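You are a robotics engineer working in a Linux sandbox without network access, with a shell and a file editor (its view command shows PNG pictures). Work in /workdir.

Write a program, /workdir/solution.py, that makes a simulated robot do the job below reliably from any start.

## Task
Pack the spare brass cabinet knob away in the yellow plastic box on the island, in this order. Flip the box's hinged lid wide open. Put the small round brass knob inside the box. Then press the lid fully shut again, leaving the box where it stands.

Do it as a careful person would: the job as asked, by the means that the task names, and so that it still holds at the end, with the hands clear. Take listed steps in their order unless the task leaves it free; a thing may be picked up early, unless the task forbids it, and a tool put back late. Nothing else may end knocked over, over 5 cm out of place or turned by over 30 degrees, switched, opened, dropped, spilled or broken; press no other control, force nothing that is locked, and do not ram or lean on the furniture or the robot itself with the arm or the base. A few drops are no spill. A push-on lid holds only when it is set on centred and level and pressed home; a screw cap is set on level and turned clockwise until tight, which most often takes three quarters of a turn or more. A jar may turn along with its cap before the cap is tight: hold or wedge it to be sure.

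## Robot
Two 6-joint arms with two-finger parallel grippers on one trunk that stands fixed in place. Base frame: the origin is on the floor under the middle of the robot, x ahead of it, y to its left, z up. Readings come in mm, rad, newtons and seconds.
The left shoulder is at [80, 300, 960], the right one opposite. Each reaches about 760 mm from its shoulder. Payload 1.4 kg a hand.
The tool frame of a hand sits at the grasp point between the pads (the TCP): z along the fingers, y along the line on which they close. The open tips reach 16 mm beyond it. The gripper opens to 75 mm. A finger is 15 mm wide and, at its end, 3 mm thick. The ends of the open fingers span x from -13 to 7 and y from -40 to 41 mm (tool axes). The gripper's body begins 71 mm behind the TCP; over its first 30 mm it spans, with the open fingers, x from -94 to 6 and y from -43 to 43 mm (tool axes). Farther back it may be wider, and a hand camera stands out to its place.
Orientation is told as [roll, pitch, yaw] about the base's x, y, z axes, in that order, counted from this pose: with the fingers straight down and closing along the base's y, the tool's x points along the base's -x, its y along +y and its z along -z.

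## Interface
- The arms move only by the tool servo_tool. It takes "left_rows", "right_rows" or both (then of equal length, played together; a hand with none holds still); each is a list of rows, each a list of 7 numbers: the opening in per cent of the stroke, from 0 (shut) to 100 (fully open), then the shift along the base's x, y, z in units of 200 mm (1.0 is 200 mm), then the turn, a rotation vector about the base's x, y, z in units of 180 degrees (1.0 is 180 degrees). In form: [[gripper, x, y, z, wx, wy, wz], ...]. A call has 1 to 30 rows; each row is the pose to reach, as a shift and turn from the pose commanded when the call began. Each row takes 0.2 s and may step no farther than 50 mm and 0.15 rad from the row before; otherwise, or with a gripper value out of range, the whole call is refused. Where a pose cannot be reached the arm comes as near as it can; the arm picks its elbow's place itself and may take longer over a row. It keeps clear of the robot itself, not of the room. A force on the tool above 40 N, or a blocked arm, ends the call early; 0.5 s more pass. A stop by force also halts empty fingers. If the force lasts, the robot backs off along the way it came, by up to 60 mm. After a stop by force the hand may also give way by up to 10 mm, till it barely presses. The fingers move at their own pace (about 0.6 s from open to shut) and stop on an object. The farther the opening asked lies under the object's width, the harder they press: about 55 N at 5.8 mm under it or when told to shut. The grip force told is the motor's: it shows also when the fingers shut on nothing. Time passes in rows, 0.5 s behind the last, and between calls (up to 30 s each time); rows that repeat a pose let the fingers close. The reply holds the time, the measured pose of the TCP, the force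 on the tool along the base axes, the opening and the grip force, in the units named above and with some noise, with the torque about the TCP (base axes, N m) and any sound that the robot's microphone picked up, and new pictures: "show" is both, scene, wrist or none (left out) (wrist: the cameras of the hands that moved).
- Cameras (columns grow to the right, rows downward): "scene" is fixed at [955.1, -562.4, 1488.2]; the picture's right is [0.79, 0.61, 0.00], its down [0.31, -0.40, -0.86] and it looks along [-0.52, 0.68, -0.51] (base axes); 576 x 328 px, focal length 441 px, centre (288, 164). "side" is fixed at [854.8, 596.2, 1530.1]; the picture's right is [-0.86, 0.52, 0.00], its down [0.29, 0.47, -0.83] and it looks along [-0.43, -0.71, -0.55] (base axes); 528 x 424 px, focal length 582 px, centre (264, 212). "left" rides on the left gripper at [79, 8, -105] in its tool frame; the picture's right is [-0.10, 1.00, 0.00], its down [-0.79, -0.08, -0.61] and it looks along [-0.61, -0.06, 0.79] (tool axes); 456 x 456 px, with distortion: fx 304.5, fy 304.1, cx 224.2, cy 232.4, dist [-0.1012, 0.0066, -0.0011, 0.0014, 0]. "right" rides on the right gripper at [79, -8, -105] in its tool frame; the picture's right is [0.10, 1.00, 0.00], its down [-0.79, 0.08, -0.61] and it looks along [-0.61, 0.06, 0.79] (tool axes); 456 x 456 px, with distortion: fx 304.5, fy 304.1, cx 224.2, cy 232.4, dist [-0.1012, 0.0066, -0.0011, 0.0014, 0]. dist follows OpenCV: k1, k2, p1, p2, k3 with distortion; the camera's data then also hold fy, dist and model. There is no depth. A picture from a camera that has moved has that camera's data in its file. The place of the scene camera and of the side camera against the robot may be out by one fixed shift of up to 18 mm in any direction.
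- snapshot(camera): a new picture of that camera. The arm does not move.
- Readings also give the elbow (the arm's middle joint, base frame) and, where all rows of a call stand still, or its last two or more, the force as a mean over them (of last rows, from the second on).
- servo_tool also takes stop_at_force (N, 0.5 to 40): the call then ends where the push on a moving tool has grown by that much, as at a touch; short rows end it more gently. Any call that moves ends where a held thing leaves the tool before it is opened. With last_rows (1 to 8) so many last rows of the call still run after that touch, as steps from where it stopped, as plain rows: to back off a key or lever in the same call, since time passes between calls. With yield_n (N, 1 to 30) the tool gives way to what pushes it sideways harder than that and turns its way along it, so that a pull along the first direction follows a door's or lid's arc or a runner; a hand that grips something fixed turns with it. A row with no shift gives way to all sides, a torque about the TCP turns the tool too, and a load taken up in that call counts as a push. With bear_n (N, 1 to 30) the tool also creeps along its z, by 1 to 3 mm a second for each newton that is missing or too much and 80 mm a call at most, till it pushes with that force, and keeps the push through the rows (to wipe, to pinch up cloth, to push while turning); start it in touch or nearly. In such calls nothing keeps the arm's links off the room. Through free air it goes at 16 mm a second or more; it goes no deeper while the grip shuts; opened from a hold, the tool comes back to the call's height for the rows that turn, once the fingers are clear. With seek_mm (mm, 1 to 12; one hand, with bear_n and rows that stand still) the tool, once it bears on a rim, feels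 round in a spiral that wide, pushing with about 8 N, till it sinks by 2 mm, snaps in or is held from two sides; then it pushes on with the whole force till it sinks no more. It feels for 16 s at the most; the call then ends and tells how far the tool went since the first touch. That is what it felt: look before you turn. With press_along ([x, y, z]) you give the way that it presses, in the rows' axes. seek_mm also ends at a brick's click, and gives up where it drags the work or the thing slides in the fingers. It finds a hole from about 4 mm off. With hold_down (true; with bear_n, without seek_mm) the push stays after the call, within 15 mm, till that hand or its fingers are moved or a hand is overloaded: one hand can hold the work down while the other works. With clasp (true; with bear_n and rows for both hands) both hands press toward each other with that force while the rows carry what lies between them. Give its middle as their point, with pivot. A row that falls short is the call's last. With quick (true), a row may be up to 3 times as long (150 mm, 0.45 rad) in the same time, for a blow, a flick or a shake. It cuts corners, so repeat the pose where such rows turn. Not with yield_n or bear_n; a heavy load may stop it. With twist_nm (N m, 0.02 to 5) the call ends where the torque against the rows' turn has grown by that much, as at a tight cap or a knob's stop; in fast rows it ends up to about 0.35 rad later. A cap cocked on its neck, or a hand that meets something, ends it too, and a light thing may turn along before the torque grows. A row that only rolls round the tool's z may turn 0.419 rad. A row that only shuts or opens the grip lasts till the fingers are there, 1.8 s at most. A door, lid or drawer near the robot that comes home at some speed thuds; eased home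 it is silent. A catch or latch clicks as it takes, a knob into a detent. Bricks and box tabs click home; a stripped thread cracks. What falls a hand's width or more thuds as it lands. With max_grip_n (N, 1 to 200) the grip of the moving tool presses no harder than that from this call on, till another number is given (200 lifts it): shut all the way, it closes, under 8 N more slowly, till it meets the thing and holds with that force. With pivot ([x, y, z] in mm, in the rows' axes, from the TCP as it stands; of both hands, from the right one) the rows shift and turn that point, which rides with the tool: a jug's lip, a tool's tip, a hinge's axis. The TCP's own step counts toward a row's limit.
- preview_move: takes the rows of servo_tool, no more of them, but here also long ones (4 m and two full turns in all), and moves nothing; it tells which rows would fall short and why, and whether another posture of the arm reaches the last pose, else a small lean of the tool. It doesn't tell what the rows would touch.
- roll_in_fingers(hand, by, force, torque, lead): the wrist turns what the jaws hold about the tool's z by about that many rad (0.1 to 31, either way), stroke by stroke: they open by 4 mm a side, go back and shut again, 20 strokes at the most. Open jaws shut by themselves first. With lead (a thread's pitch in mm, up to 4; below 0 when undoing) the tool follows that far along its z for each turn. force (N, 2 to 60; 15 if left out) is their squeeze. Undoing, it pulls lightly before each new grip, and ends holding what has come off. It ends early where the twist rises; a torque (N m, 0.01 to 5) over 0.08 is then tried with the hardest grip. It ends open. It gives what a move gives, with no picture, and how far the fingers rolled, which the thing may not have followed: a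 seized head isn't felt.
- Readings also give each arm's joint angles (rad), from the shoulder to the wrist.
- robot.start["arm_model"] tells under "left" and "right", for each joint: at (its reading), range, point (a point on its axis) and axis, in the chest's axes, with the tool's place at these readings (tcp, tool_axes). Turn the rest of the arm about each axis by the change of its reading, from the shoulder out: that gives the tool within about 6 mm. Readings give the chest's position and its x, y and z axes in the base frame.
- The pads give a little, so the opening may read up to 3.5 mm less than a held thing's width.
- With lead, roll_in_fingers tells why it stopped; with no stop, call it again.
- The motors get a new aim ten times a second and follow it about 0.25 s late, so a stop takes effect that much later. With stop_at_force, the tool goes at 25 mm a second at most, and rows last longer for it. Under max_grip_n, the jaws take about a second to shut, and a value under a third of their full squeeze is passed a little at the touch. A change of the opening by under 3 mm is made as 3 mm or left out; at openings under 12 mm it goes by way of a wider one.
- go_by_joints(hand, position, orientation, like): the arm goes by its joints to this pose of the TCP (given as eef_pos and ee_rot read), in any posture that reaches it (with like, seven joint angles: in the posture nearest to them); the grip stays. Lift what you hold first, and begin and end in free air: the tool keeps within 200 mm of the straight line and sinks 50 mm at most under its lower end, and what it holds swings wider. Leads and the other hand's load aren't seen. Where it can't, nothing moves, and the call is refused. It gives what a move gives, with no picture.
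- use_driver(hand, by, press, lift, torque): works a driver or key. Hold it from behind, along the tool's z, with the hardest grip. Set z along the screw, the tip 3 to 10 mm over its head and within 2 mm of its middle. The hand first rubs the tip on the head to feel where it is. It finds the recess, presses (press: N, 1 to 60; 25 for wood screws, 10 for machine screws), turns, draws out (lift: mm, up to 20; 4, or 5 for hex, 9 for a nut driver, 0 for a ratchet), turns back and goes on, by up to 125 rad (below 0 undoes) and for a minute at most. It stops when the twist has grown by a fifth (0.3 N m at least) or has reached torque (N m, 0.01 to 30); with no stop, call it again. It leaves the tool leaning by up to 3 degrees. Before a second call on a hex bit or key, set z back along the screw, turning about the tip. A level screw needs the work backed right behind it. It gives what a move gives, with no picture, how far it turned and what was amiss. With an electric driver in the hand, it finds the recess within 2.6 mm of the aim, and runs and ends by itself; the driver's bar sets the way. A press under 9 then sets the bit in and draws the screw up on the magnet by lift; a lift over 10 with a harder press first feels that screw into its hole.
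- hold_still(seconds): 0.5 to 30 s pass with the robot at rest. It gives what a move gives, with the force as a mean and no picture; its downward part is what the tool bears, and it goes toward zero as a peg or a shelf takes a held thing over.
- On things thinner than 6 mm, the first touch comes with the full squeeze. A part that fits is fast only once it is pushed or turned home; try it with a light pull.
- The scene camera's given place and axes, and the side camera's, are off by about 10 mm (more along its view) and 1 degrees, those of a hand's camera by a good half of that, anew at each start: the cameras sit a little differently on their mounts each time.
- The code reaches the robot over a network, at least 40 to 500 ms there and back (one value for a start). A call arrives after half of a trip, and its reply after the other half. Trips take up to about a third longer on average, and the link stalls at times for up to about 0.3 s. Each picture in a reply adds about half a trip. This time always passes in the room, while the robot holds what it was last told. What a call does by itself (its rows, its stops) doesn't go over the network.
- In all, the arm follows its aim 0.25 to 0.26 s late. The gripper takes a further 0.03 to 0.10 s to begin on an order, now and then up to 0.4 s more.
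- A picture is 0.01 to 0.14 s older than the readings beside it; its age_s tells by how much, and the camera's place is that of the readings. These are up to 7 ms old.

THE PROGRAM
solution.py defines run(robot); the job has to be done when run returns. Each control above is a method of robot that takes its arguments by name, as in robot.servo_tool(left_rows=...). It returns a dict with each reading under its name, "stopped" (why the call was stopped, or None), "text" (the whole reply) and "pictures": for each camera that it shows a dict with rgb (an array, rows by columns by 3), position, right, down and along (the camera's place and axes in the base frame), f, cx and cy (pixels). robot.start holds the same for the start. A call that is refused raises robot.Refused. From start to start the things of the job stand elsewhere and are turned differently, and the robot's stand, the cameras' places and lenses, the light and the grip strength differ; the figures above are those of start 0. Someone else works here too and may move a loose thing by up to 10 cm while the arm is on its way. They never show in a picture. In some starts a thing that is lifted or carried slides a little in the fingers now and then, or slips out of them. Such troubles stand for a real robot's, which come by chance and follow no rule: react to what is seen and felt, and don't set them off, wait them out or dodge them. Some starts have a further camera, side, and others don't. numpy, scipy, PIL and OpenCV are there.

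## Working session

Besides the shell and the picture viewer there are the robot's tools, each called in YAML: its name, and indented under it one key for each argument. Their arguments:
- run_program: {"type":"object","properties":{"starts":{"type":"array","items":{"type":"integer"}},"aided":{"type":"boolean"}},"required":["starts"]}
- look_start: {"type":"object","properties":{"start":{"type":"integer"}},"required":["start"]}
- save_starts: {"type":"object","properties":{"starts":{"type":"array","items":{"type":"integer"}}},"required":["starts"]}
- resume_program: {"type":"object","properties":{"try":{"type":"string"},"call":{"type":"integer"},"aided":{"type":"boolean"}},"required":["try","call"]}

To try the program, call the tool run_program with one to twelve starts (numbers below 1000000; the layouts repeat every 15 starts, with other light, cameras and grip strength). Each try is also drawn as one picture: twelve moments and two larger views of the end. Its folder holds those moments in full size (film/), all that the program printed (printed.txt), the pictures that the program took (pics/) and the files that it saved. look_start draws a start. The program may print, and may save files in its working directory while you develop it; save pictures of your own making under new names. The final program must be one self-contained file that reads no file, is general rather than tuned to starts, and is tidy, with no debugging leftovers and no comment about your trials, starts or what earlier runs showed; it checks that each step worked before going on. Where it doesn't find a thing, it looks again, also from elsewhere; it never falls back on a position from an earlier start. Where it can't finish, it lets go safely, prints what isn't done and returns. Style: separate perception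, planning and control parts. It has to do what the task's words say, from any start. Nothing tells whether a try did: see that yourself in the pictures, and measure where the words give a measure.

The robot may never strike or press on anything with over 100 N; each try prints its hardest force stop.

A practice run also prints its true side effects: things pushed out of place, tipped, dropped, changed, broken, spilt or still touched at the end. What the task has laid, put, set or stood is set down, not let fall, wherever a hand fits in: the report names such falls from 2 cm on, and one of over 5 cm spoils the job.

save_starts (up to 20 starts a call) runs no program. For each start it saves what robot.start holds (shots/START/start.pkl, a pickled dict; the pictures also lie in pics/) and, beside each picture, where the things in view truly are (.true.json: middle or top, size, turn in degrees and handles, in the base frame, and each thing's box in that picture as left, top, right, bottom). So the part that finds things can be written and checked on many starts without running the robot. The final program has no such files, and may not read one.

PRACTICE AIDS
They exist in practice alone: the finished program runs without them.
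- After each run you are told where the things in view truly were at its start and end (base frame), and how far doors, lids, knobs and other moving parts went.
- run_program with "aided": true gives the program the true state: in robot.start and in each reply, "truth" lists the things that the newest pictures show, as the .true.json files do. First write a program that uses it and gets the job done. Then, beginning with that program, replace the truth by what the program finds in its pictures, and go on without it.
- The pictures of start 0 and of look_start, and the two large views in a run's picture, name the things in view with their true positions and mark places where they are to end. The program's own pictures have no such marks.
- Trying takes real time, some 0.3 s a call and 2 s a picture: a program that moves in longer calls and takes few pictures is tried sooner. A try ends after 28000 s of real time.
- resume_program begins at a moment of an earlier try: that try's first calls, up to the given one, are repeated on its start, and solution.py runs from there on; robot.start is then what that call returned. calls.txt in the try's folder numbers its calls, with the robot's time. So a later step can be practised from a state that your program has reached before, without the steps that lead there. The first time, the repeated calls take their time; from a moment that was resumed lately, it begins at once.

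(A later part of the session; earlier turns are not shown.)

```bash
cd /workdir && cat src/c_kin.py src/d_plan.py
```

```text
JOINTS = [0, 1, 3, 4, 5, 6]
DOWN = np.diag([-1.0, 1.0, -1.0])
FRICTION = np.array([5, 11, 11, 8, 8, 4]) * 1e-3  # rad by which a joint trails its aim
STIFFNESS = np.array([80, 80, 80, 10, 10, 10.0])  # N m / rad


def aim(heading, tilt, roll=0.0):
    """Tool axes that lean by tilt from straight down toward heading, rolled about the fingers (degrees)."""
    heading, tilt, roll = (np.radians(a)[..., None] for a in np.broadcast_arrays(heading, tilt, roll))
    return turn(heading * [0, 0, 1]) @ turn(tilt * [0, -1, 0]) @ DOWN @ turn(roll * [0, 0, 1])


def angle_about(axis, a, b):
    """The turn about an axis that takes direction a to b."""
    dot = lambda u, v: (u * v).sum(-1)
    return np.arctan2(dot(np.cross(a, b), axis), dot(a, b) - dot(a, axis) * dot(b, axis))


class Arm:
    """Kinematics of one arm: a turning base, three parallel joints and a two-joint wrist. All work on stacks too."""

    def __init__(self, start, name):
        model, chest = start["arm_model"][name], np.array(start["chest position"])
        self.side = 1 if name == "left" else -1
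        self.home, self.limits = np.array(model["at"])[JOINTS], np.array(model["range"])[JOINTS]
        self.points, self.axes = np.array(model["point"])[JOINTS] + chest, unit(np.array(model["axis"])[JOINTS])
        self.tool = Pose(Rot.from_matrix(np.array(model["tool_axes"]).T).as_matrix(), model["tcp"] + chest)
        self.points[4] += self.axes[4] * ((self.points[5] - self.points[4]) @ self.axes[4])

    def chain(self, q):
        """The tool's pose, and a point on each joint's axis and its direction."""
        turns = turn((q - self.home)[..., None] * self.axes)
        link, points, axes = Pose(np.eye(3) + 0 * turns[..., 0, :, :], 0 * q[..., :3]), [], []
        for k in range(6):
            points.append(link @ self.points[k])
            axes.append(link.R @ self.axes[k])
            link = holding(link.R @ turns[..., k, :, :], self.points[k], points[-1])
        return link @ self.tool, np.stack(points, -2), np.stack(axes, -2)

    def forward(self, q):
        return self.chain(q)[0]

    def solve(self, goal):
        """Joint angles of a pose, elbow up. They may lie outside the joints' ranges; NaN where the arm is too short."""
        (base, shoulder, elbow, pitch, wrist, _), (up, side, _, _, bend, roll) = self.points, self.axes
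        hand = goal @ self.tool.inv()
        q1 = angle_about(up, wrist - base, hand @ wrist - base)
        hand = hand.turned(-q1[..., None] * up, base)
        fingers = hand.R @ roll
        q5 = (np.arcsin(np.clip(fingers @ side, -1, 1)) - np.arcsin(roll @ side)) * np.sign(np.cross(bend, roll) @ side)
        bent = turn(q5[..., None] * bend)
        nod = angle_about(side, bent @ roll, fingers)
        nodded = turn(nod[..., None] * side)
        q6 = angle_about(fingers, nodded @ bend, hand.R @ bend)
        reach, upper, fore = hand @ wrist + nodded @ (pitch - wrist) - shoulder, elbow - shoulder, pitch - elbow
        cosine = (norm(reach) ** 2 - upper @ upper - fore @ fore) / (2 * norm(upper) * norm(fore))
        q3 = np.arccos(np.where(np.abs(cosine) < 1, cosine, np.nan)) - angle_about(side, upper, fore)
        q2 = angle_about(side, upper + turn(np.nan_to_num(q3)[..., None] * side) @ fore, reach)
        q = self.home + np.stack([q1, q2, q3, nod - q2 - q3, q5, q6], -1)
        return (q + np.pi) % (2 * np.pi) - np.pi

    def room(self, q):
        """How far the joint nearest to the end of its range is from it; below zero out of reach."""
        return np.nan_to_num(np.minimum(q - self.limits[:, 0], self.limits[:, 1] - q).min(-1), nan=-1.0)

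    def give(self, q, force, point, torque=np.zeros(3)):
        """How far the joints must be sent beyond q for a tool point to push with this force and torque (N mm)."""
        pose, points, axes = self.chain(q)
        levers = np.cross(axes, (apply(pose.R, point) + pose.p)[..., None, :] - points)
        return (apply(levers, force) + apply(axes, torque)) / 1000 / STIFFNESS


FINGER = np.array([(16, -6.5, 3), (0, -22, 6), (-14, -36, 9), (-35, -60, 17), (-52, -94, 25)])  # z, back edge, thickness
LIP_END, LIP_OUT, LIP_UNDER = 35.0, 74.3, 46.5
OPEN = 75.0
BOARDS = 22.0  # flat things lying about are no higher than this


def finger_points(width, depths):
    """Points on the edges of both fingers at these distances from their tips, in the tool frame."""
    z = 16.0 - np.asarray(depths)
    back, thick = (np.interp(-z, -FINGER[:, 0], FINGER[:, k]) for k in (1, 2))
    return np.array([(x, s * (width / 2 + y), z[k]) for k in range(len(z))
                     for x in (6.5, back[k]) for y in (0, thick[k]) for s in (1, -1)])


def palm_balls(side):
    """The hand behind its fingers, as balls in the tool frame: centres and radii."""
    balls = [(x, y, z, 12) for x in np.linspace(-82, -6, 4) for y in (-31, 0, 31) for z in (-74,)]
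    balls += [(x, y, -62, 0) for x in (-94, -44, 6) for y in (-43, 43)]
    balls += [(-44, 0, z, 32) for z in (-105, -135, -165)]
    balls += [(77, 8 * side, -115, 19)] + [(x, 8 * side, -120, 7) for x in (10, 30, 50)]
    balls = np.array(balls, float)
    return balls[:, :3], balls[:, 3]


def arm_balls(arm, q, width):
    """Forearm, hand and fingers as balls in the base frame."""
    pose, joints, _ = arm.chain(q)
    palm, radii = palm_balls(arm.side)
    fingers = finger_points(width, [0, 25, 50, 68])
    share = np.linspace(0, 1, 7)[:, None]
    fore = joints[..., 2:3, :] * (1 - share) + joints[..., 3:4, :] * share
    centres = np.concatenate([pose @ np.vstack([fingers, palm]), fore, joints[..., 4:5, :]], -2)
    return centres, np.r_[np.zeros(len(fingers)), radii, np.full(8, 40.0)]


def arm_cover(arm, q, width):
    """Balls that together cover the hand and the forearm."""
    P, r = arm_balls(arm, q, width)
    fingers = finger_points(width, np.arange(0, 69, 8)).reshape(-1, 2, 4, 3)
    blades = np.linspace(fingers[:, 0], fingers[:, 1], 6).reshape(-1, 3)
    return np.vstack([P, arm.forward(q) @ blades]), np.r_[r, np.zeros(len(blades))] + 9


def gap_between(a, b):
    """Least distance between two sets of balls; the first may be a stack."""
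    (P, r), (Q, s) = a, b
    squares = (P * P).sum(-1)[..., None] + (Q * Q).sum(-1) - 2 * P @ Q.T
    return (np.sqrt(np.maximum(squares, 0)) - r[:, None] - s).min((-1, -2))


def outside_wall(P):
    """Level distance of points (box frame) from the box's outline at the seam."""
    d = np.abs(P[..., :2]) - [HALF_DEPTH - CORNER, HALF_LENGTH - CORNER]
    return norm(np.maximum(d, 0)) + np.minimum(d.max(-1), 0) - CORNER


def box_distance(P, angle=0.0):
    """Distance of points (box frame) from the box with its lid at an angle."""
    distances = []
    for Q, low, high in ((P, 0, SEAM_Z), (lid_pose(angle).inv() @ P, SEAM_Z, LID_PROFILE[-1][0])):
        out = outside_wall(Q) + 0.115 * np.abs(np.clip(Q[..., 2], low, high) - SEAM_Z)
        up = np.maximum(low - Q[..., 2], Q[..., 2] - high)
        distances.append(np.hypot(np.maximum(out, 0), np.maximum(up, 0)) + np.minimum(np.maximum(out, up), 0))
    return np.minimum(*distances)


def grid(*axes):
    return [a.ravel() for a in np.meshgrid(*axes)]


def about(axis, degrees):
    return turn(np.radians(degrees)[..., None] * np.asarray(axis, float))


def least_room(arm, box, *poses):
    return np.min([arm.room(arm.solve(box @ pose)) for pose in poses], 0)


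class Pry:
    """A corner of the lower fingertip stands on the base's rim beside the lip; a twist raises its face under the lip."""
    LEVER, DIPS = 9.5, np.array([-24.0, -6, 0, 6, 13, 20])

    def __init__(self, side, tilt, yaws):
        self.side, self.tilt, self.yaws = side, tilt, yaws
        self.corner = np.array([6.5, side * OPEN / 2, 16])
        self.seat = np.array([HALF_DEPTH - 1, side * (LIP_END + self.LEVER), SEAM_Z + 0.4])

    def axes(self, dip, yaw):
        return about([self.side, 0, 0], dip) @ aim(180 + self.side * yaw, self.tilt, -90 * self.side)

    def pose(self, dip=DIPS[-1], offset=(0, 0, 0)):
        """The tool in the box frame, its fingertip sloping down toward the lip by dip degrees."""
        return holding(self.axes(dip, np.interp(dip, self.DIPS, self.yaws)), self.corner, self.seat + offset)


class Backstop:
    def __init__(self, pose, point, force, note):
        self.pose, self.point, self.force, self.note = pose, point, force, note


def plan_pry(arm, box, side):
    """The best pry of an arm at one end of the lip, and its rating. The fingers stay as square to the wall as they reach."""
    best, yaws = (-np.inf, None), np.arange(9.0, 34)
    for tilt in range(43, 62, 3):
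        pry = Pry(side, tilt, None)
        poses = holding(pry.axes(pry.DIPS[:, None], yaws), pry.corner, pry.seat)
        room = least_room(arm, box, poses, poses.shifted([12, 0, 4]))
        if (room > 0.025).any(1).all():
            pry.yaws = yaws[(room > 0.025).argmax(1)]
            rating = 0.7 - (pry.yaws - yaws[0]) @ [0.03, 0.08, 0.08, 0.02, 0.01, 0.005] - 0.02 * abs(tilt - 48)
            best = max(best, (rating, pry), key=lambda pair: pair[0])
    return best


def plan_backstop(arm, box, pry, other, push=18.0):
    """The best way for an arm to hold the box from behind against the pry: a rating and the backstop."""
    toward = np.degrees(np.arctan2(*(box.p - arm.points[0])[1::-1]))
    R = box.R.T @ aim(*grid(toward + np.arange(-90, 91, 15), np.arange(10, 81, 7), np.arange(-180, 180, 20)))
    fingers = finger_points(0, np.arange(0, 49, 3))
    P = Pose(R, np.zeros((len(R), 3))) @ fingers
    rise = 55 - P[:, :8, 2].min(1)
    z = P[..., 2] + rise[:, None]
    heights, insets = np.array(LID_PROFILE).T
    depth = np.where(z < heights[-1], P[..., 0] + HALF_DEPTH - np.interp(z, heights, insets), -np.inf)
    first, each = depth.argmax(1), np.arange(len(R))
    poses = Pose(R, np.c_[-depth[each, first], -P[each, first, 1], rise])
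    touch = poses.p + P[each, first]
    edge = P[each, np.minimum(first + 8, len(fingers) - 1)] - P[each, first]
    slope = np.where(first < 8, np.radians(6.5), np.arctan2(edge[:, 0], edge[:, 2]).clip(0.11))
    palm, radii = palm_balls(arm.side)
    body = poses @ palm
    fit = ((first < 96) & (slope < 1.05) & (z.min(1) > 45) & ((body[..., 2] - radii).min(1) > BOARDS + 15)
           & ((box_distance(body * [1, 0, 1]) - radii).min(1) > 10))
    index, skew = grid(np.where(fit)[0], [-0.2, -0.1, 0, 0.1, 0.2])
    y = pry.seat[1] - pry.side * pry.LEVER / 3 - skew * (pry.seat[0] - touch[index, 0])
    poses, slope, point = poses[index].shifted(y[:, None] * [0, 1, 0]), slope[index], fingers[first[index]]
    down = np.tan(slope + np.clip(0.6 - slope, -0.15, 0.15))
    force = np.c_[np.ones(len(y)), skew, -down] * (0.93 / (1 + 0.15 * down))[:, None]
    q = arm.solve(box @ poses)
    room = np.minimum(arm.room(q), arm.room(arm.solve(box @ poses.shifted([-18, 0, 8]))))
    keep = np.where((room > 0.05) & (np.abs(y) < 72))[0]
    if not len(keep):
        return -np.inf, None
    sent = q[keep] + arm.give(q[keep], push * force[keep] @ box.R.T, point[keep])
    lead = norm(arm.forward(sent).p - (box @ poses[keep]).p)
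    room = np.minimum(room[keep], arm.room(sent) + 0.03)
    rating = (5 * np.minimum(room, 0.15) + 10 * np.minimum(room - 0.04, 0) - 0.004 * lead - 0.03 * np.maximum(lead - 80, 0)
              - 1.5 * np.abs(skew[keep]) - 0.6 * np.abs(slope[keep] - 0.6))
    top = np.argsort(-rating)[:400]
    gap = np.minimum(*(gap_between(arm_balls(arm, mine[top], 0), theirs) for mine, theirs in zip((q[keep], sent), other)))
    rating = rating[top] - 0.03 * np.maximum(45 - gap, 0)
    best = rating.argmax()
    k = keep[top[best]]
    note = f'room {room[top[best]]:.2f} lead {lead[top[best]]:.0f} gap {gap[best]:.0f} slope {np.degrees(slope[k]):.0f} y {y[k]:.0f} skew {skew[k]:.2f} z {poses.R[k][:, 2]} x {poses.R[k][:, 0]}'
    return rating[best], Backstop(poses[k], point[k], force[k], note)


def plan_unlatching(arms, box):
    """Ways to unlatch the lid, best first: the name of the prying arm, its pry and the other arm's backstop."""
    ways = []
    for name, other in (("left", "right"), ("right", "left")):
        for side in (1, -1):
            arm = arms[name]
            rating, pry = plan_pry(arm, box, side)
            if pry:
                q = arm.solve(box @ pry.pose(-5))
                balls = [arm_balls(arm, a, OPEN) for a in (q, q + arm.give(q, box.R @ [-18, 0, -6], pry.corner))]
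                more, backstop = plan_backstop(arms[other], box, pry, balls)
                if backstop:
                    ways.append((rating + more, name, pry, backstop))
    return sorted(ways, key=lambda way: -way[0])


def clearance(arm, q, width, box, angle, other):
    """How far an arm keeps from the table with what lies on it, the box and the other arm."""
    P, r = arm_balls(arm, q, width)
    table = (P[..., 2] - r).min(-1) - box.p[2] - BOARDS
    return np.minimum(np.minimum(table, (box_distance(box.inv() @ P, angle) - r).min(-1)), gap_between((P, r), other) - 20)


def plan_route(arm, first, last, width, box, angle, other):
    """Joint angles to pass on the way between two postures, chosen so that the arm keeps clear."""
    def raised(q, by):
        pose = arm.forward(q)
        return arm.solve(pose.shifted(by[1] * unit((arm.points[0] - pose.p) * [1, 1, 0]) + [0, 0, by[0]]))

    def rate(route):
        if min(arm.room(q) for q in route[1:]) < 0:
            return -np.inf
        path = np.vstack([np.linspace(a, b, 12) for a, b in zip(route, route[1:])])
        clear = clearance(arm, path, width, box, angle, other)
        travel = np.r_[0, np.cumsum(norm(np.diff(arm.forward(path).p, axis=0)))]
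        wanted = np.minimum(np.minimum(clear[0] + 0.2 * travel, clear[-1] + 0.2 * (travel[-1] - travel)), 40)
        return min((clear - wanted).min() + 3, 0) - 0.004 * travel[-1] - 0.3 * len(route)

    lifts = [None, (50, 0), (100, 0), (100, 80), (170, 50), (170, 160)]
    routes = [[first] + [raised(q, by) for q, by in ((first, a), (last, b)) if by] + [last] for a in lifts for b in lifts]
    return max(routes, key=rate)[1:]


def plan_view(arm, work, width, box, angle, other, target):
    """A posture from which the hand's camera sees a point of the box frame, as like a working pose as can be."""
    q = arm.solve(work)
    change = np.stack(np.meshgrid([0], [0], [0], [0, 0.3, 0.6, 0.9], [-0.4, 0, 0.4], [-0.8, -0.4, 0, 0.4, 0.8]), -1).reshape(-1, 6)
    spots = np.stack(np.meshgrid([-0.3, 0, 0.3], [-0.45, -0.3, -0.15], [1]), -1).reshape(-1, 3)
    spots = np.vstack([unit(spots) * d for d in (210, 250, 300)])
    R = np.repeat(arm.forward(q + change).R, len(spots), 0)
    poses = holding(R, np.tile(mount(arm.side) @ spots, (len(change), 1)), box @ target)
    views = arm.solve(poses)
    keep = arm.room(views) > 0.05
    views, poses = views[keep], poses[keep]
    if not len(views):
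        return None
    eye = unit(poses @ mount(arm.side).p - box @ target)
    rating = (0.1 * np.minimum(clearance(arm, views, width, box, angle, other), 35) - norm(views - q)
              - 3 * np.maximum(0.45 - eye[:, 2], 0) - 3 * np.maximum(eye[:, 2] - 0.85, 0))
    return views[rating.argmax()]
```

```bash
cd /workdir && cat src/e_ctl.py src/f_job.py dev/xl3.py dev/e31.py dev/e40.py dev/lib.py dev/cm.py dev/s9.py; cat dev/e25.py
```

```text
class Stopped(Exception):
    """The robot ended a move early."""


def between(a, b, step, angle):
    """Poses on the straight way from a to b, without a."""
    w = rotvec(b.R @ a.R.T)
    n = int(max(1, np.ceil(norm(b.p - a.p) / step), np.ceil(norm(w) / angle)))
    return [Pose(turn(w * k / n) @ a.R, a.p + (b.p - a.p) * k / n) for k in range(1, n + 1)]


class Hand:
    """One arm. Its soft joints are sent beyond their goal by what friction and the wanted push hold them back."""

    def __init__(self, robot, name):
        self.robot, self.name, self.arm = robot, name, Arm(robot.start, name)
        self.camera, self.opening, self.rows = mount(self.arm.side), 75.0, []
        self.point, self.adrift = np.zeros(3), False
        self.read(robot.start)
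        self.restart()

    def read(self, reply):
        self.reply, self.q = reply, np.array(reply[self.name + "_joint angles"])[JOINTS]
        self.pose = Pose(Rot.from_euler("xyz", reply[self.name + "_ee_rot"]).as_matrix() @ DOWN, reply[self.name + "_eef_pos"])
        self.width = reply[self.name + "_gripper_width"]

    def restart(self):
        """Takes the arm's present place as its goal."""
        self.command, self.goal, self.lead, self.load, self.rows = self.pose, self.q, np.zeros(6), np.zeros(6), []

    def realign(self):
        """After a stop the robot's command is known only roughly; a move by the joints in free air sets it anew."""
        pose = self.arm.forward(self.goal)
        self.read(self.robot.go_by_joints(hand=self.name, position=pose.p.tolist(), like=self.reply[self.name + "_joint angles"],
                                          orientation=Rot.from_matrix(pose.R @ DOWN).as_euler("xyz").tolist()))
        self.command, self.lead, self.adrift = pose, np.zeros(6), False

    def step(self, q=None, load=None, opening=None):
        """Queues one row."""
        if q is not None and np.isfinite(q).all():
            q = np.clip(q, *(self.arm.limits + [0.01, -0.01]).T)
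            self.lead, self.goal = np.clip(self.lead + 6 * (q - self.goal), -FRICTION, FRICTION), q
        self.load = self.load if load is None else load
        self.opening = self.opening if opening is None else opening
        sent = self.goal + self.lead + self.arm.give(self.goal, self.load[:3], self.point, self.load[3:])
        pose = self.arm.forward(np.clip(sent, *(self.arm.limits + [0.005, -0.005]).T))
        self.rows += [(p, self.opening) for p in between(self.rows[-1][0] if self.rows else self.command, pose, 45, 0.14)]
        return self

    def wait(self, rows, opening=None):
        for _ in range(rows):
            self.step(opening=opening)
        return self

    def line(self, pose, step=15.0):
        for between_pose in between(self.arm.forward(self.goal), pose, step, step / 150):
            self.step(self.arm.solve(between_pose))
        return self

    def swing(self, q):
        """Queues a straight line in the joints that eases in and out."""
        first = self.goal
        n = int(max(norm(self.arm.forward(q).p - self.arm.forward(first).p) / 28, np.abs(q - first).max() / 0.085)) + 2
        for k in range(1, n + 1):
            self.step(first + (q - first) * (1 - np.cos(np.pi * k / n)) / 2)
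        return self

    def push(self, force, rows, torque=(0, 0, 0)):
        for load in np.linspace(self.load, np.r_[force, torque], rows + 1)[1:]:
            self.step(load=load)
        return self

    def settle(self, within=1.0, tries=3):
        """Trims the command in free air until the arm reads its goal."""
        for _ in range(tries):
            goal = self.arm.forward(self.goal)
            if norm(goal.p - self.pose.p) < within and norm(rotvec(goal.R @ self.pose.R.T)) < 0.012:
                break
            miss, first = self.goal - self.q, self.lead
            held = self.lead + miss
            lead = np.where((np.abs(miss) > 0.0015) & (held * np.sign(miss) < 0.7 * FRICTION), 0.9 * FRICTION * np.sign(miss), held)
            for self.lead in np.linspace(first, np.clip(lead, -0.04, 0.04), 4)[1:]:
                self.step()
            play(self)

    def look(self):
        """A picture from this hand's camera, placed by the calibrated mount."""
        pic = Picture(self.robot.snapshot(camera=self.name)["pictures"][self.name])
        pic.place, pic.hidden = self.pose @ self.camera, gripper_mask(pic, self.camera, self.width)
        return pic


def play(*hands, **options):
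    """Runs the queued rows of these hands together."""
    while any(hand.rows for hand in hands):
        moving = [hand for hand in hands if hand.rows]
        n, rows = min(max(len(hand.rows) for hand in moving), 30), {}
        for hand in moving:
            part, hand.rows = (hand.rows + hand.rows[-1:] * n)[:n], hand.rows[n:]
            rows[hand.name + "_rows"] = [[float(np.clip(opening / 0.75, 0, 100)), *((pose.p - hand.command.p) / 200).tolist(),
                                          *(rotvec(pose.R @ hand.command.R.T) / np.pi).tolist()] for pose, opening in part]
            hand.command = part[-1][0]
        reply = hands[0].robot.servo_tool(**rows, **options)
        for hand in hands:
            hand.read(reply)
        if reply["stopped"]:
            for hand in hands:
                hand.rows = []
            for hand in moving:
                hand.restart()
                hand.adrift = True
            raise Stopped(reply["stopped"])


class Failed(Exception):
    """A step did not work."""


class Job:
    def __init__(self, robot):
        self.robot = robot
        self.hands = {name: Hand(robot, name) for name in ("left", "right")}
        self.arms = {name: hand.arm for name, hand in self.hands.items()}
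        self.angle = 0.0

    def other(self, hand):
        return self.hands["left" if hand.name == "right" else "right"]

    def play(self, **options):
        play(*self.hands.values(), **options)

    def obstacle(self, hand):
        other = self.other(hand)
        return arm_balls(other.arm, other.goal, other.opening)

    def go(self, hand, q, opening=None):
        """Moves an arm through free air."""
        hand.opening = hand.opening if opening is None else opening
        for via in plan_route(hand.arm, hand.goal, q, hand.opening, hand.box, self.angle, self.obstacle(hand)):
            hand.swing(via)
        self.play()
        if hand.adrift:
            hand.realign()

    def get_ready(self):
        for hand in self.hands.values():
            hand.line(Pose(aim(0, 20), hand.pose.p + [-20, 0, 130]), 30)
        self.play()
        for hand in self.hands.values():
            hand.rest = hand.goal
            hand.camera = find_mount([hand.look()], hand.arm.side, hand.width)[0]

    def fit_from(self, hand, near=False, **options):
        """Fits the box in a new picture of this hand's camera."""
        pic, other = hand.look(), self.other(hand)
        P, r = arm_cover(other.arm, other.q, other.width)
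        pic.hide(hand.box @ other.box.inv() @ P, r)
        fit = fit_box(pic, hand.box, self.angle, **(dict(tilt=0.02, yaw=0.04) if near else {}), **options)
        log_fit(hand, fit)
        return fit if fit and fit.support > 0.45 else None

    def see_box(self, hand, **options):
        fit = self.fit_from(hand, **options)
        if fit:
            hand.box = fit.pose
        return fit

    def view_box(self, hand, work, target, opening):
        self.go(hand, plan_view(hand.arm, hand.box @ work, opening, hand.box, self.angle, self.obstacle(hand), target), opening)
        return self.see_box(hand)

    def squeeze(self, front, back, backstop, push, rows):
        """Loads the pry and the backstop against each other; each is steered back by what it has strayed sideways."""
        for hand, force in ((front, [-1, -backstop.force[1] / backstop.force[0], -0.2]), (back, backstop.force)):
            strayed = (hand.box.inv() @ hand.pose @ hand.point)[1] - hand.station
            hand.push(hand.box.R @ (push * np.array(force) - [0, 0.3 * strayed, 0]), rows)

    def show(self, tag, front, back, pry):
        log(tag, front.box.inv() @ front.pose @ front.point * [1, pry.side, 1], back.box.inv() @ back.pose @ back.point, lead(front), lead(back), H=front)

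    def land_pry(self, front, back, pry, backstop):
        """Sets the fingertip's corner against the lid just over the seam, checked by the hand's camera."""
        front.point, back.point = pry.corner, backstop.point
        back.line(back.box @ backstop.pose.shifted([-4, 0, 0]), 5)
        self.play()
        back.settle()
        self.see_box(front, near=True)
        wanted, trim = np.array([0, 0, 2.0]), np.array([0, 0, 1.0])
        for _ in range(4):
            front.line(front.box @ pry.pose(offset=wanted + trim + [6, 0, 0]), 4)
            self.play()
            front.settle(0.7, 3)
            back.line(back.box @ backstop.pose.shifted([2, 0, 0]), 2)
            front.line(front.box @ pry.pose(offset=wanted + trim + [-3, 0, 0]), 2)
            for hand in (front, back):
                hand.station = (hand.box.inv() @ hand.arm.forward(hand.goal) @ hand.point)[1]
            self.squeeze(front, back, backstop, 4, 3)
            self.play()
            self.show('touch', front, back, pry)
            fit = self.fit_from(front, near=True)
            miss = fit.pose.inv() @ front.pose @ pry.corner - pry.seat - wanted if fit else np.zeros(3)
            log('  miss', miss * [1, pry.side, 1], np.degrees(rotvec((fit.pose.inv() @ front.pose).R @ pry.pose().R.T)) if fit else None)
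            if abs(miss[1]) < 1.8 and abs(miss[2]) < 1.5:
                return
            trim -= 0.8 * np.clip(miss, -4, 4) * [0, 1, 1]
            for hand in (front, back):
                hand.push(np.zeros(3), 2)

    def pry_once(self, front, back, pry, backstop, push):
        self.land_pry(front, back, pry, backstop)
        first = front.box.inv() @ front.arm.forward(front.goal) @ pry.corner - pry.seat
        for load in np.linspace(4, push, int(push / 6) + 1)[1:]:
            self.squeeze(front, back, backstop, load, 4)
            self.play()
        self.show(f'N{push}', front, back, pry)
        seated = front.pose @ front.point
        dips = np.linspace(pry.DIPS[-1], pry.DIPS[0], 8)
        for a, b in zip(dips, dips[1:]):
            self.squeeze(front, back, backstop, push, 1)
            for dip in np.linspace(a, b, 4)[1:]:
                front.step(front.arm.solve(front.box @ pry.pose(dip, first - [0, 0, np.interp(dip, [-10, 10], [4, 0])])))
            self.play()
            self.show(f'dip {b:.0f}', front, back, pry)
            moved = front.box.R.T @ (front.pose @ front.point - seated)
            if moved[2] < -8 or moved[0] < -4:
                break

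    def let_go(self, front, back):
        for hand in (front, back):
            hand.push(np.zeros(3), 6)
        self.play()
        front.line(front.pose.shifted(front.box.R @ [20, 0, 8]), 4)
        back.line(back.pose.shifted(back.box.R @ [-15, 0, 6]), 4)
        self.play()
        log('out', H=front)

    def unlatch(self):
        _, name, pry, backstop = plan_unlatching(self.arms, self.hands["left"].box)[0]
        log(name, pry.side, pry.tilt, pry.yaws, backstop.note)
        front = self.hands[name]
        back = self.other(front)
        self.view_box(back, backstop.pose, [-20, 0, 45], 30)
        self.go(back, back.arm.solve(back.box @ backstop.pose.shifted([-18, 0, 8])), 0)
        self.view_box(front, pry.pose(), [40, 0, 45], OPEN)
        for push in (17, 21, 25):
            before = front.box
            self.go(front, front.arm.solve(front.box @ pry.pose(offset=[18, 0, 8])))
            try:
                self.pry_once(front, back, pry, backstop, push)
            except Stopped as e:
                log('STOP', str(e)[:70], H=front)
            self.let_go(front, back)
            if lid_now(front) > 2:
                log('POPPED', push)
                break
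            self.see_box(front)
            back.box = back.box @ before.inv() @ front.box


np.set_printoptions(suppress=True,precision=1,linewidth=200)
def things(r):
    t=r.get('truth') or []
    if isinstance(t,dict): t=t['things']
    return {x['name']:x for x in t}
def tbox(r):
    b=things(r)['lunch box'];return Pose(turn([0,0,np.radians(b['yaw']-90)]),b['centre'][:2]+[890.])
B0=[];VERBOSE=0
def tr(r):
    T=things(r);o=''
    if 'lunch box' in T:
        b=T['lunch box'];v=np.array(b['centre']+[b['yaw']],float)
        if not B0: B0.append(v)
        d=v-B0[0];o+=f" |box {d[0]:.0f},{d[1]:.0f},{d[2]:.0f} {(d[3]+180)%360-180:.0f}d"+(f" t{b['tilt']}" if b['tilt'] else '')
    if 'lunch box lid' in T: o+=f" lid {T['lunch box lid']['now']}"
    return o
def extra(r): return [ln[:90] for ln in r['text'].split('\n') if ln and not ln.startswith(('stop','left_','right_','chest','t:','left joints','right joints'))]
def wrench(H):
    qc=H.arm.solve(H.command);pose,P,A=H.arm.chain(H.q);J=np.cross(A,pose@H.point-P)/1000
    tau=STIFFNESS*(qc-H.q);w=1/(STIFFNESS*FRICTION)
    return np.linalg.lstsq(J*w[:,None],tau*w,rcond=None)[0]
def lead(h): return round(norm(h.command.p-h.pose.p))
def lid_now(H): return things(H.reply)['lunch box lid']['now']
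def log(*a,H=None):
    print(*[round(float(x),2) if isinstance(x,(float,np.floating)) else x for x in a],*([tr(H.reply),*extra(H.reply)] if H else []))
def log_fit(h,F):
    if F is None: print('  NO FIT',h.name);return
    d=h.box.inv()@F.pose
    if F.support<0.7 or VERBOSE: print('  fit',h.name[0],'%.2f'%F.support,F.count,d.p,np.degrees(rotvec(d.R)),'%.1f'%np.degrees(F.angle))
def run(robot):
    J=Job(robot);tr(robot.start)
    for h in J.hands.values(): h.box=tbox(robot.start)
    J.get_ready();J.unlatch()
def run(robot):
    J=Job(robot);tr(robot.start)
    for h in J.hands.values(): h.box=tbox(robot.start)
    J.get_ready()
    _, name, pry, backstop = plan_unlatching(J.arms, J.hands["left"].box)[0]
    front=J.hands[name];back=J.other(front)
    J.view_box(back, backstop.pose, [-20, 0, 45], 30)
    J.go(back, back.arm.solve(back.box @ backstop.pose.shifted([-18, 0, 8])), 0)
    J.view_box(front, pry.pose(), [40, 0, 45], OPEN)
    J.go(front, front.arm.solve(front.box @ pry.pose(offset=[18, 0, 8])))
    old=J.play
    def p(**k):
        old(**k);J.show('   p',front,back,pry);print('      F',front.box.R.T@wrench(front),back.box.R.T@wrench(back),extra(front.reply))
    J.play=p
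    J.land_pry(front,back,pry,backstop)
    robot.snapshot(camera='left');robot.snapshot(camera='scene')
import pickle,json,glob,time,sys
for f in sorted(glob.glob('/workdir/src/[a-d]_*.py')): exec(open(f).read())
np.set_printoptions(suppress=True,precision=2,linewidth=200)
def load(s):
    d=pickle.load(open(f'/workdir/shots/{s}/start.pkl','rb'));T={}
    for f in glob.glob(f'/workdir/shots/{s}/pics/*.true.json'):
        for t in json.load(open(f))['things']: T[t['name']]=t
    b=T['lunch box'];return d,Pose(turn([0,0,np.radians(b['yaw']-90)]),b['centre'][:2]+[890.]),T
def rpic(f):
    d=json.load(open(f[:-4]+'.json'));d['rgb']=cv2.imread(f)[...,::-1];return Picture(d)
def rmount(run,name):
    f=sorted(glob.glob(f'{run}/pics/*_{name}.png'))[1];return find_mount([rpic(f)],1 if name=='left' else -1,75)[0]
import sys,cv2,numpy as np
sys.path.insert(0,'/workdir/dev')
from mont import mont
# cm.py cols scale x0 y0 x1 y1 files
c,k,x0,y0,x1,y1=map(int,sys.argv[1:7]);ims=[]
for f in sys.argv[7:]:
    im=cv2.imread(f)[y0:y1,x0:x1];im=(255*(im/255.)**0.75).astype(np.uint8);im=cv2.resize(im,None,fx=k,fy=k,interpolation=cv2.INTER_CUBIC)
    cv2.putText(im,f.split('/')[-3][-7:]+' '+f.split('/')[-1][:5],(3,14),0,0.5,(255,0,255),1);ims.append(im)
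mont(ims,'/workdir/dev/m.png',c)
exec(open('/workdir/dev/lib.py').read())
np.set_printoptions(precision=1)
for s in range(15):
    d,box,T=load(s);arms={n:Arm(d,n) for n in ('left','right')};t=time.time()
    W=plan_unlatching(arms,box)
    for r,n,p,b in W[:2]: print(s,'%.2f'%r,n,p.side,'t',p.tilt,'yaw',p.yaws,b.note)
    if not W: print(s,'none')
print(time.time()-t)
def lidnow(H): return things(H.reply)['lunch box lid']['now']
def run(robot):
    hs=begin(robot);b0=tbox(robot.start)
    _,name,pry,back=plan_unlatching({n:h.arm for n,h in hs.items()},b0)[0];H=hs[name];B=H.other;print(name,pry.side,pry.tilt,pry.yaw,back.note)
    H.point,B.point=pry.corner,back.point
    go(B,plan_view(B.arm,B.box@back.pose,0,B.box,0,balls(H),[-20,0,45]),30);see(B,'bview')
    go(B,B.arm.solve(B.box@back.pose.shifted([-18,0,8])),0)
    go(H,plan_view(H.arm,H.box@pry.pose(0),75,H.box,0,balls(B),[40,0,45]),75);see(H,'view')
    go(H,H.arm.solve(H.box@pry.pose(0,[25,0,15])))
    def show(tag):
        T=H.box.inv()@H.pose;p=T@H.point
        print(tag,'A',p,'back',B.box.inv()@B.pose@B.point,'F',H.box.R.T@wrench(H),'M %.1f'%((H.box.R.T@H.reply[name+'_wrist_torque'])[0]*10*pry.side),'Fb',B.box.R.T@wrench(B),lead(H),lead(B),tr(H.reply),*extra(H.reply));return p
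    for top in (5,8,12,17):
        B.line(B.box@back.pose.shifted([-5,0,0]),5);play(B,H);B.settle()
        see(H,'near',tilt=0.02,yaw=0.04)
        H.line(H.box@pry.pose(0,[8,0,3.5]),4);play(H,B);H.settle(0.7)
        B.line(B.box@back.pose,2);H.line(H.box@pry.pose(0,[0,0,3]),2);play(H,B)
        show('touch');la=lb=0;sk=back.force[1]/back.force[0]
        for N in np.linspace(0,top,int(top/4)+2)[1:]:
            H.push(H.box.R@[-N,-sk*N+la,-0.35*N],4);B.push(B.box.R@(back.force*N+[0,lb,0]),4);play(H,B);p0=H.box.inv()@H.pose@H.point
            la=-0.25*(p0[1]-pry.seat[1]);lb=-0.25*((B.box.inv()@B.pose@B.point)[1]-(back.pose@B.point)[1])
        show(f'N{top}')
        for k in range(1,9):
            for d in (-0.75,-0.5,-0.25,0): H.step(H.arm.solve(H.box@pry.pose(6.5*(k+d),[0,0,max(3-k,0)])))
            play(H,B,show='wrist' if k==3 else 'none');p=show(f'tw {6.5*k}')
            if lidnow(H)>2.3 or things(H.reply)['lunch box']['tilt']>3 or norm(p-p0)>10: break
        H.push(np.zeros(3),10);B.push(np.zeros(3),10);play(H,B);show('unload')
        B.line(B.pose.shifted(B.box.R@[-15,0,5]));H.line(H.pose.shifted(H.box.R@[18,0,5]),4).line(H.box@pry.pose(0,[25,0,15]));play(H,B,show='wrist');show('out')
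        if lidnow(H)>2: break
    else: return
    print('POPPED',top)
    B.line(B.pose.shifted([0,0,80]));play(B,H);go(B,B.arm.solve(Pose(aim(0,20),[360,330*B.arm.side,1030])))
    H.angle=0.045;see(H,'ajar',tilt=0.02,yaw=0.04)
    def at(th,depth,tilt=50):
        R=aim(180+pry.side*max(pry.yaw-18,0),tilt,-90*pry.side)
        return H.box@holding(R,pry.corner*[0,1,1],lid_pose(np.radians(th))@[69-depth,pry.side*15,43])
    H.line(at(1,-10),5).line(at(1,-1),3).line(at(8,0),3).line(at(10,10),3);play(H,B,show='wrist');print('in',tr(H.reply))
    th=10
    for to in (30,15,50,35,65,55,75,65,85,95):
        for t in np.linspace(th,to,int(abs(to-th)/4)+2)[1:]: H.step(H.arm.solve(at(t,10,50+max(t-30,0)*0.3)))
        th=to;play(H,B,show='wrist' if to in(50,95) else 'none');print(to,'room %.2f'%H.arm.room(H.goal),tr(H.reply),*extra(H.reply))
    H.read(robot.hold_still(seconds=2));print(tr(H.reply),*extra(H.reply))
    for c in robot.start['pictures']: robot.snapshot(camera=c)
```

```bash
cd /workdir && ls runs | tail -12 && for d in $(ls -d runs/043* ); do echo $d; cat $d/printed.txt | cut -c1-220; done; python3 dev/s9.py | cut -c1-220
```

```text
040_start3
040_start4
040_start6
041_start0
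041_start3
041_start8
041_start9
042_start1
042_start12
042_start3
042_start8
043_start1
runs/043_start1
   p [83.1 42.6 56.4] [-70.9  14.8  55.7] 6 5  |box 0,0,0 0d lid -0.0
      F [-1.6  0.4 -0.8] [-0.3  0.3 -0.1] []
   p [73.4 44.3 49.2] [-68.5  13.8  55. ] 4 6  |box 0,0,1 0d lid -0.0
      F [-2.1  0.2 -1.1] [ 0.5  0.5 -0.3] []
   p [67.3 46.2 45.9] [-66.5  15.7  56.3] 15 25  |box -2,1,1 1d lid -0.0
      F [-5.5 -0.1 -1.1] [ 4.   0.6 -1. ] []
touch [67.3 46.2 45.9] [-66.5  15.7  56.3] 15 25  |box -2,1,1 1d lid -0.0
  miss [ 0.2  1.4 -1.7] [ 0.4 -1.5 -1.6]
   p [75.7 43.3 45.7] [-67.9  15.5  55. ] 7 7  |box -2,1,1 1d lid -0.0
      F [ 0.5 -0.6  1.4] [ 1.3 -0.6 -0.1] []
   p [68.6 45.1 45.2] [-63.2  16.2  57.4] 18 21  |box -8,4,1 5d lid -0.0
      F [-6.1 -0.6 -1.6] [ 3.6 -0.  -0.5] []
touch [68.6 45.1 45.2] [-63.2  16.2  57.4] 18 21  |box -8,4,1 5d lid -0.0
  miss [ 0.3  0.8 -2.6] [ 0.8 -1.9 -4.9]
   p [74.9 42.8 47.6] [-66.   16.   58.2] 7 4  |box -7,4,1 5d lid -0.0
      F [ 0.3 -0.6  1.2] [ 0.5 -0.4  0.2] []
   p [70.1 43.7 45.5] [-61.7  15.7  57.5] 20 19  |box -11,6,1 6d lid -0.0
      F [-6.2 -0.7 -1.3] [ 3.4  0.1 -0.5] []
touch [70.1 43.7 45.5] [-61.7  15.7  57.5] 20 19  |box -11,6,1 6d lid -0.0
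  miss [ 0.2  1.9 -2.3] [ 0.9 -2.3 -5.9]
   p [76.7 43.5 48.6] [-63.8  15.7  60. ] 7 1  |box -11,6,1 6d lid -0.0
      F [ 1.3 -0.6  1.5] [-0.1  0.3  0.1] []
   p [69.  41.3 45.9] [-62.3  16.3  60. ] 20 20  |box -13,10,1 6d lid -0.0
      F [-6.  -0.8 -0.8] [ 3.2  0.4 -0.8] []
touch [69.  41.3 45.9] [-62.3  16.3  60. ] 20 20  |box -13,10,1 6d lid -0.0
  miss [ 0.1  3.4 -2.1] [ 0.7 -2.4 -6.1]
0 -0.12 left 1 t 49 yaw [9. 9. 9. 9. 9. 9.] room 0.38 lead 86 gap 30 slope 6 y 68 skew -0.20 z [ 0.7 -0.7 -0.3] x [ 0.7  0.7 -0.2]
1 -0.51 right 1 t 49 yaw [9. 9. 9. 9. 9. 9.] room 0.33 lead 94 gap 26 slope 6 y 14 skew 0.20 z [-0.   0.7 -0.7] x [ 1.  -0.1 -0.1]
2 0.95 left 1 t 49 yaw [ 9.  9.  9.  9.  9. 11.] room 0.42 lead 44 gap 46 slope 6 y 41 skew 0.00 z [ 1.  -0.1 -0.3] x [ 0.1  1.  -0.2]
3 0.74 left 1 t 49 yaw [ 9.  9.  9. 13. 19. 26.] room 0.71 lead 33 gap 46 slope 6 y 41 skew 0.00 z [ 0.9 -0.1 -0.3] x [ 0.1  1.  -0.2]
4 1.06 left 1 t 49 yaw [9. 9. 9. 9. 9. 9.] room 0.33 lead 20 gap 66 slope 6 y 41 skew 0.00 z [ 1.   0.  -0.3] x [-0.1  1.  -0.2]
5 0.61 right -1 t 49 yaw [9. 9. 9. 9. 9. 9.] room 0.32 lead 68 gap 42 slope 6 y -55 skew 0.10 z [ 0.7  0.7 -0.3] x [ 0.7 -0.7 -0.2]
6 0.83 left 1 t 49 yaw [9. 9. 9. 9. 9. 9.] room 0.27 lead 56 gap 42 slope 6 y 41 skew 0.00 z [ 0.9 -0.1 -0.3] x [ 0.1  1.  -0.2]
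7 -1.24 left 1 t 49 yaw [9. 9. 9. 9. 9. 9.] room 0.44 lead 136 gap 45 slope 20 y 68 skew -0.20 z [ 0.4 -0.8 -0.4] x [-0.7 -0.  -0.7]
8 0.84 right -1 t 49 yaw [ 9.  9.  9. 12. 19. 26.] room 0.62 lead 14 gap 55 slope 6 y -41 skew 0.00 z [ 1.   0.  -0.3] x [-0.  -1.  -0.2]
9 0.56 right -1 t 49 yaw [9. 9. 9. 9. 9. 9.] room 0.49 lead 81 gap 42 slope 6 y -55 skew 0.10 z [ 0.3  0.8 -0.5] x [ 0.9 -0.5 -0.1]
9 -0.54 right 1 t 49 yaw [9. 9. 9. 9. 9. 9.] room 0.64 lead 108 gap 41 slope 6 y 14 skew 0.20 z [ 0.1  0.9 -0.5] x [ 1.  -0.2 -0.1]
10 -0.25 right 1 t 49 yaw [9. 9. 9. 9. 9. 9.] room 0.34 lead 91 gap 22 slope 6 y 41 skew 0.00 z [ 0.1  0.9 -0.5] x [ 1.  -0.2 -0.1]
11 0.60 left 1 t 61 yaw [ 9.  9.  9. 11. 17. 22.] room 0.36 lead 28 gap 52 slope 6 y 41 skew 0.00 z [ 1.  -0.1 -0.3] x [ 0.   1.  -0.2]
12 0.60 right -1 t 49 yaw [ 9.  9.  9. 13. 20. 27.] room 0.68 lead 35 gap 41 slope 6 y -41 skew 0.00 z [ 0.9  0.2 -0.3] x [ 0.2 -1.  -0.2]
13 -2.86 left 1 t 49 yaw [9. 9. 9. 9. 9. 9.] room 0.38 lead 162 gap 18 slope 40 y 68 skew -0.20 z [-0.5 -0.5 -0.7] x [ 0.9 -0.3 -0.4]
14 0.60 right 1 t 46 yaw [9. 9. 9. 9. 9. 9.] room 0.22 lead 60 gap 36 slope 6 y 41 skew 0.00 z [ 0.6  0.7 -0.3] x [ 0.7 -0.7 -0.2]
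14 0.54 right -1 t 49 yaw [9. 9. 9. 9. 9. 9.] room 0.12 lead 53 gap 37 slope 6 y -41 skew 0.00 z [ 0.5  0.7 -0.5] x [ 0.8 -0.6  0.1]
0.2275254726409912
```

```bash
cd /workdir && grep -h -i -o "block[^|]*" runs/*/printed.txt | cut -c1-200 | sort | uniq -c | sort -rn | head -30; cat runs/042_start1/printed.txt | cut -c1-200; cat runs/042_start1/calls.txt | cut -c1-200 | sed -n 18,60p
```

```text
      5 blocked; the commanded pose is now the measured one
      4 blocked (hand on something outside); the commanded pose is now the measured one
      3 blocked (hand on something   
      1 blocked; the comm  
      1 blocked; slip -23 held 11.59  
      1 blocked slip 1 held 11.24  
      1 blocked (hand on something outside); the commanded pose is now the measured one [ 0.   0.1  0.1  0.2  0.1 -0. ]
right 1 49 [9. 9. 9. 9. 9. 9.] room 0.33 lead 94 gap 26 slope 6 y 14 skew 0.20 z [-0.   0.7 -0.7] x [ 1.  -0.1 -0.1]
touch [67.4 45.1 45.9] [-66.6  15.5  58.8] 16 25  |box -2,2,1 1d lid -0.0
  miss [ 0.1  1.  -1.8] [ 0.3 -1.3 -1.4]
touch [68.3 42.5 44.8] [-64.8  16.7  56.9] 19 22  |box -8,6,1 5d lid -0.0
  miss [ 0.3  0.5 -3. ] [ 0.  -1.8 -4.5]
touch [70.5 43.1 52. ] [-64.6  16.3  58.1] 19 22  |box -8,8,1 4d lid -0.0
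  miss [2.1 3.2 4.7] [ 0.6 -1.5 -4.3]
touch [68.7 42.3 45.6] [-63.8  16.   58.4] 17 21  |box -11,9,1 6d lid -0.0
  miss [ 0.2  2.3 -2.5] [ 0.7 -1.9 -6.2]
N17 [65.9 39.5 44.4] [-60.7  17.4  56.9] 59 85  |box -11,11,1 7d lid -0.0
dip 14 [65.7 39.5 44.2] [-61.   16.3  56.7] 65 85  |box -11,12,1 7d lid -0.0
dip 7 [65.5 37.4 42.4] [-61.   16.2  56.7] 70 85  |box -11,12,1 7d lid -0.0
dip 1 [65.1 37.8 41.3] [-61.2  16.   56.7] 73 85  |box -11,12,1 7d lid -0.0
dip -5 [64.9 37.7 40.2] [-61.2  16.   56.7] 77 86  |box -11,12,1 7d lid 0.0
dip -11 [64.5 37.4 38.4] [-61.1  15.9  56.7] 80 85  |box -11,12,1 7d lid -0.0
dip -18 [64.4 37.  36.5] [-61.   16.   56.8] 83 85  |box -11,12,1 7d lid 0.0
STOP stopped in row 4 (right hand): the arm was blocked (hand on something   |box -11,12,1 7d lid -0.0
out  |box -12,11,1 7d lid -0.0
  fit r 0.63 159 [  7.8 -17.7  -2.3] [-0.1  0.2  7.5] 0.0
touch [68.5 45.8 43.9] [-57.9  13.3  57.1] 19 17  |box -24,11,1 10d lid -0.0
  miss [ 1.  -0.2 -1.1] [-0.2 -1.4 -3.1]
N21 [64.7 41.4 43.7] [-53.   15.7  54.8] 79 101  |box -28,16,1 13d lid -0.0
dip 14 [64.3 41.2 43.2] [-53.1  15.7  54.8] 87 101  |box -28,16,1 13d lid 0.1
dip 7 [64.1 41.3 42.7] [-53.   15.7  54.9] 92 101  |box -28,16,1 13d lid 0.2
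STOP stopped in row 4 (right hand): the arm was blocked (hand on something   |box -32,11,1 18d lid -0.0
out  |box -32,11,1 18d lid -0.0
  fit r 0.64 124 [ 6.9 -0.6 -0.7] [ 0.1 -0.  -0.7] 0.0
touch [66.8 42.9 43.9] [-56.5  11.7  58.8] 23 17  |box -46,10,1 22d lid -0.0
  miss [ 0.7 -1.1 -2.6] [-0.8 -1.3 -4.5]
touch [72.  46.7 40. ] [-48.8  12.4  60. ] 28 10  |box -56,6,1 28d lid -0.0
  miss [ 0.6  1.3 -6.4] [ -0.3  -2.4 -10.3]
touch [73.4 43.8 40. ] [-47.5  12.9  59.4] 32 9  |box -59,6,1 29d lid -0.0
  fit r 0.44 77 [ 11.1 -12.   -2.8] [ 0.3 -0.5  8.7] 0.0
  miss [0. 0. 0.] None
N25 [69.6 42.1 41.1] [-40.8  11.9  55.2] 123 112  |box -60,6,1 31d lid -0.0
STOP stopped in row 4 (right hand): the arm was blocked (hand on something   |box -60,5,1 31d lid -0.0
out  |box -62,4,1 30d lid -0.0
18 28.5 s servo_tool
19 30.7 s servo_tool
20 30.8 s snapshot
21 32.8 s servo_tool
22 34.0 s servo_tool
23 35.2 s servo_tool
24 36.5 s servo_tool
25 38.9 s servo_tool
26 39.0 s snapshot
27 41.0 s servo_tool
28 42.2 s servo_tool
29 43.4 s servo_tool
30 44.6 s servo_tool
31 46.8 s servo_tool
32 46.9 s snapshot
33 48.9 s servo_tool
34 50.2 s servo_tool
35 51.4 s servo_tool
36 52.6 s servo_tool
37 54.8 s servo_tool
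38 54.9 s snapshot
39 57.2 s servo_tool
40 58.6 s servo_tool
41 60.0 s servo_tool
42 61.5 s servo_tool
43 63.0 s servo_tool
44 64.4 s servo_tool
45 65.8 s servo_tool
46 67.3 s servo_tool
47 69.2 s servo_tool
48 71.0 s servo_tool
49 72.8 s servo_tool
50 72.9 s snapshot
51 77.2 s servo_tool
52 78.0 s go_by_joints
53 80.3 s servo_tool
54 81.5 s servo_tool
55 82.7 s servo_tool
56 84.0 s servo_tool
57 84.1 s snapshot
58 85.6 s servo_tool
59 86.9 s servo_tool
60 88.2 s servo_tool
```

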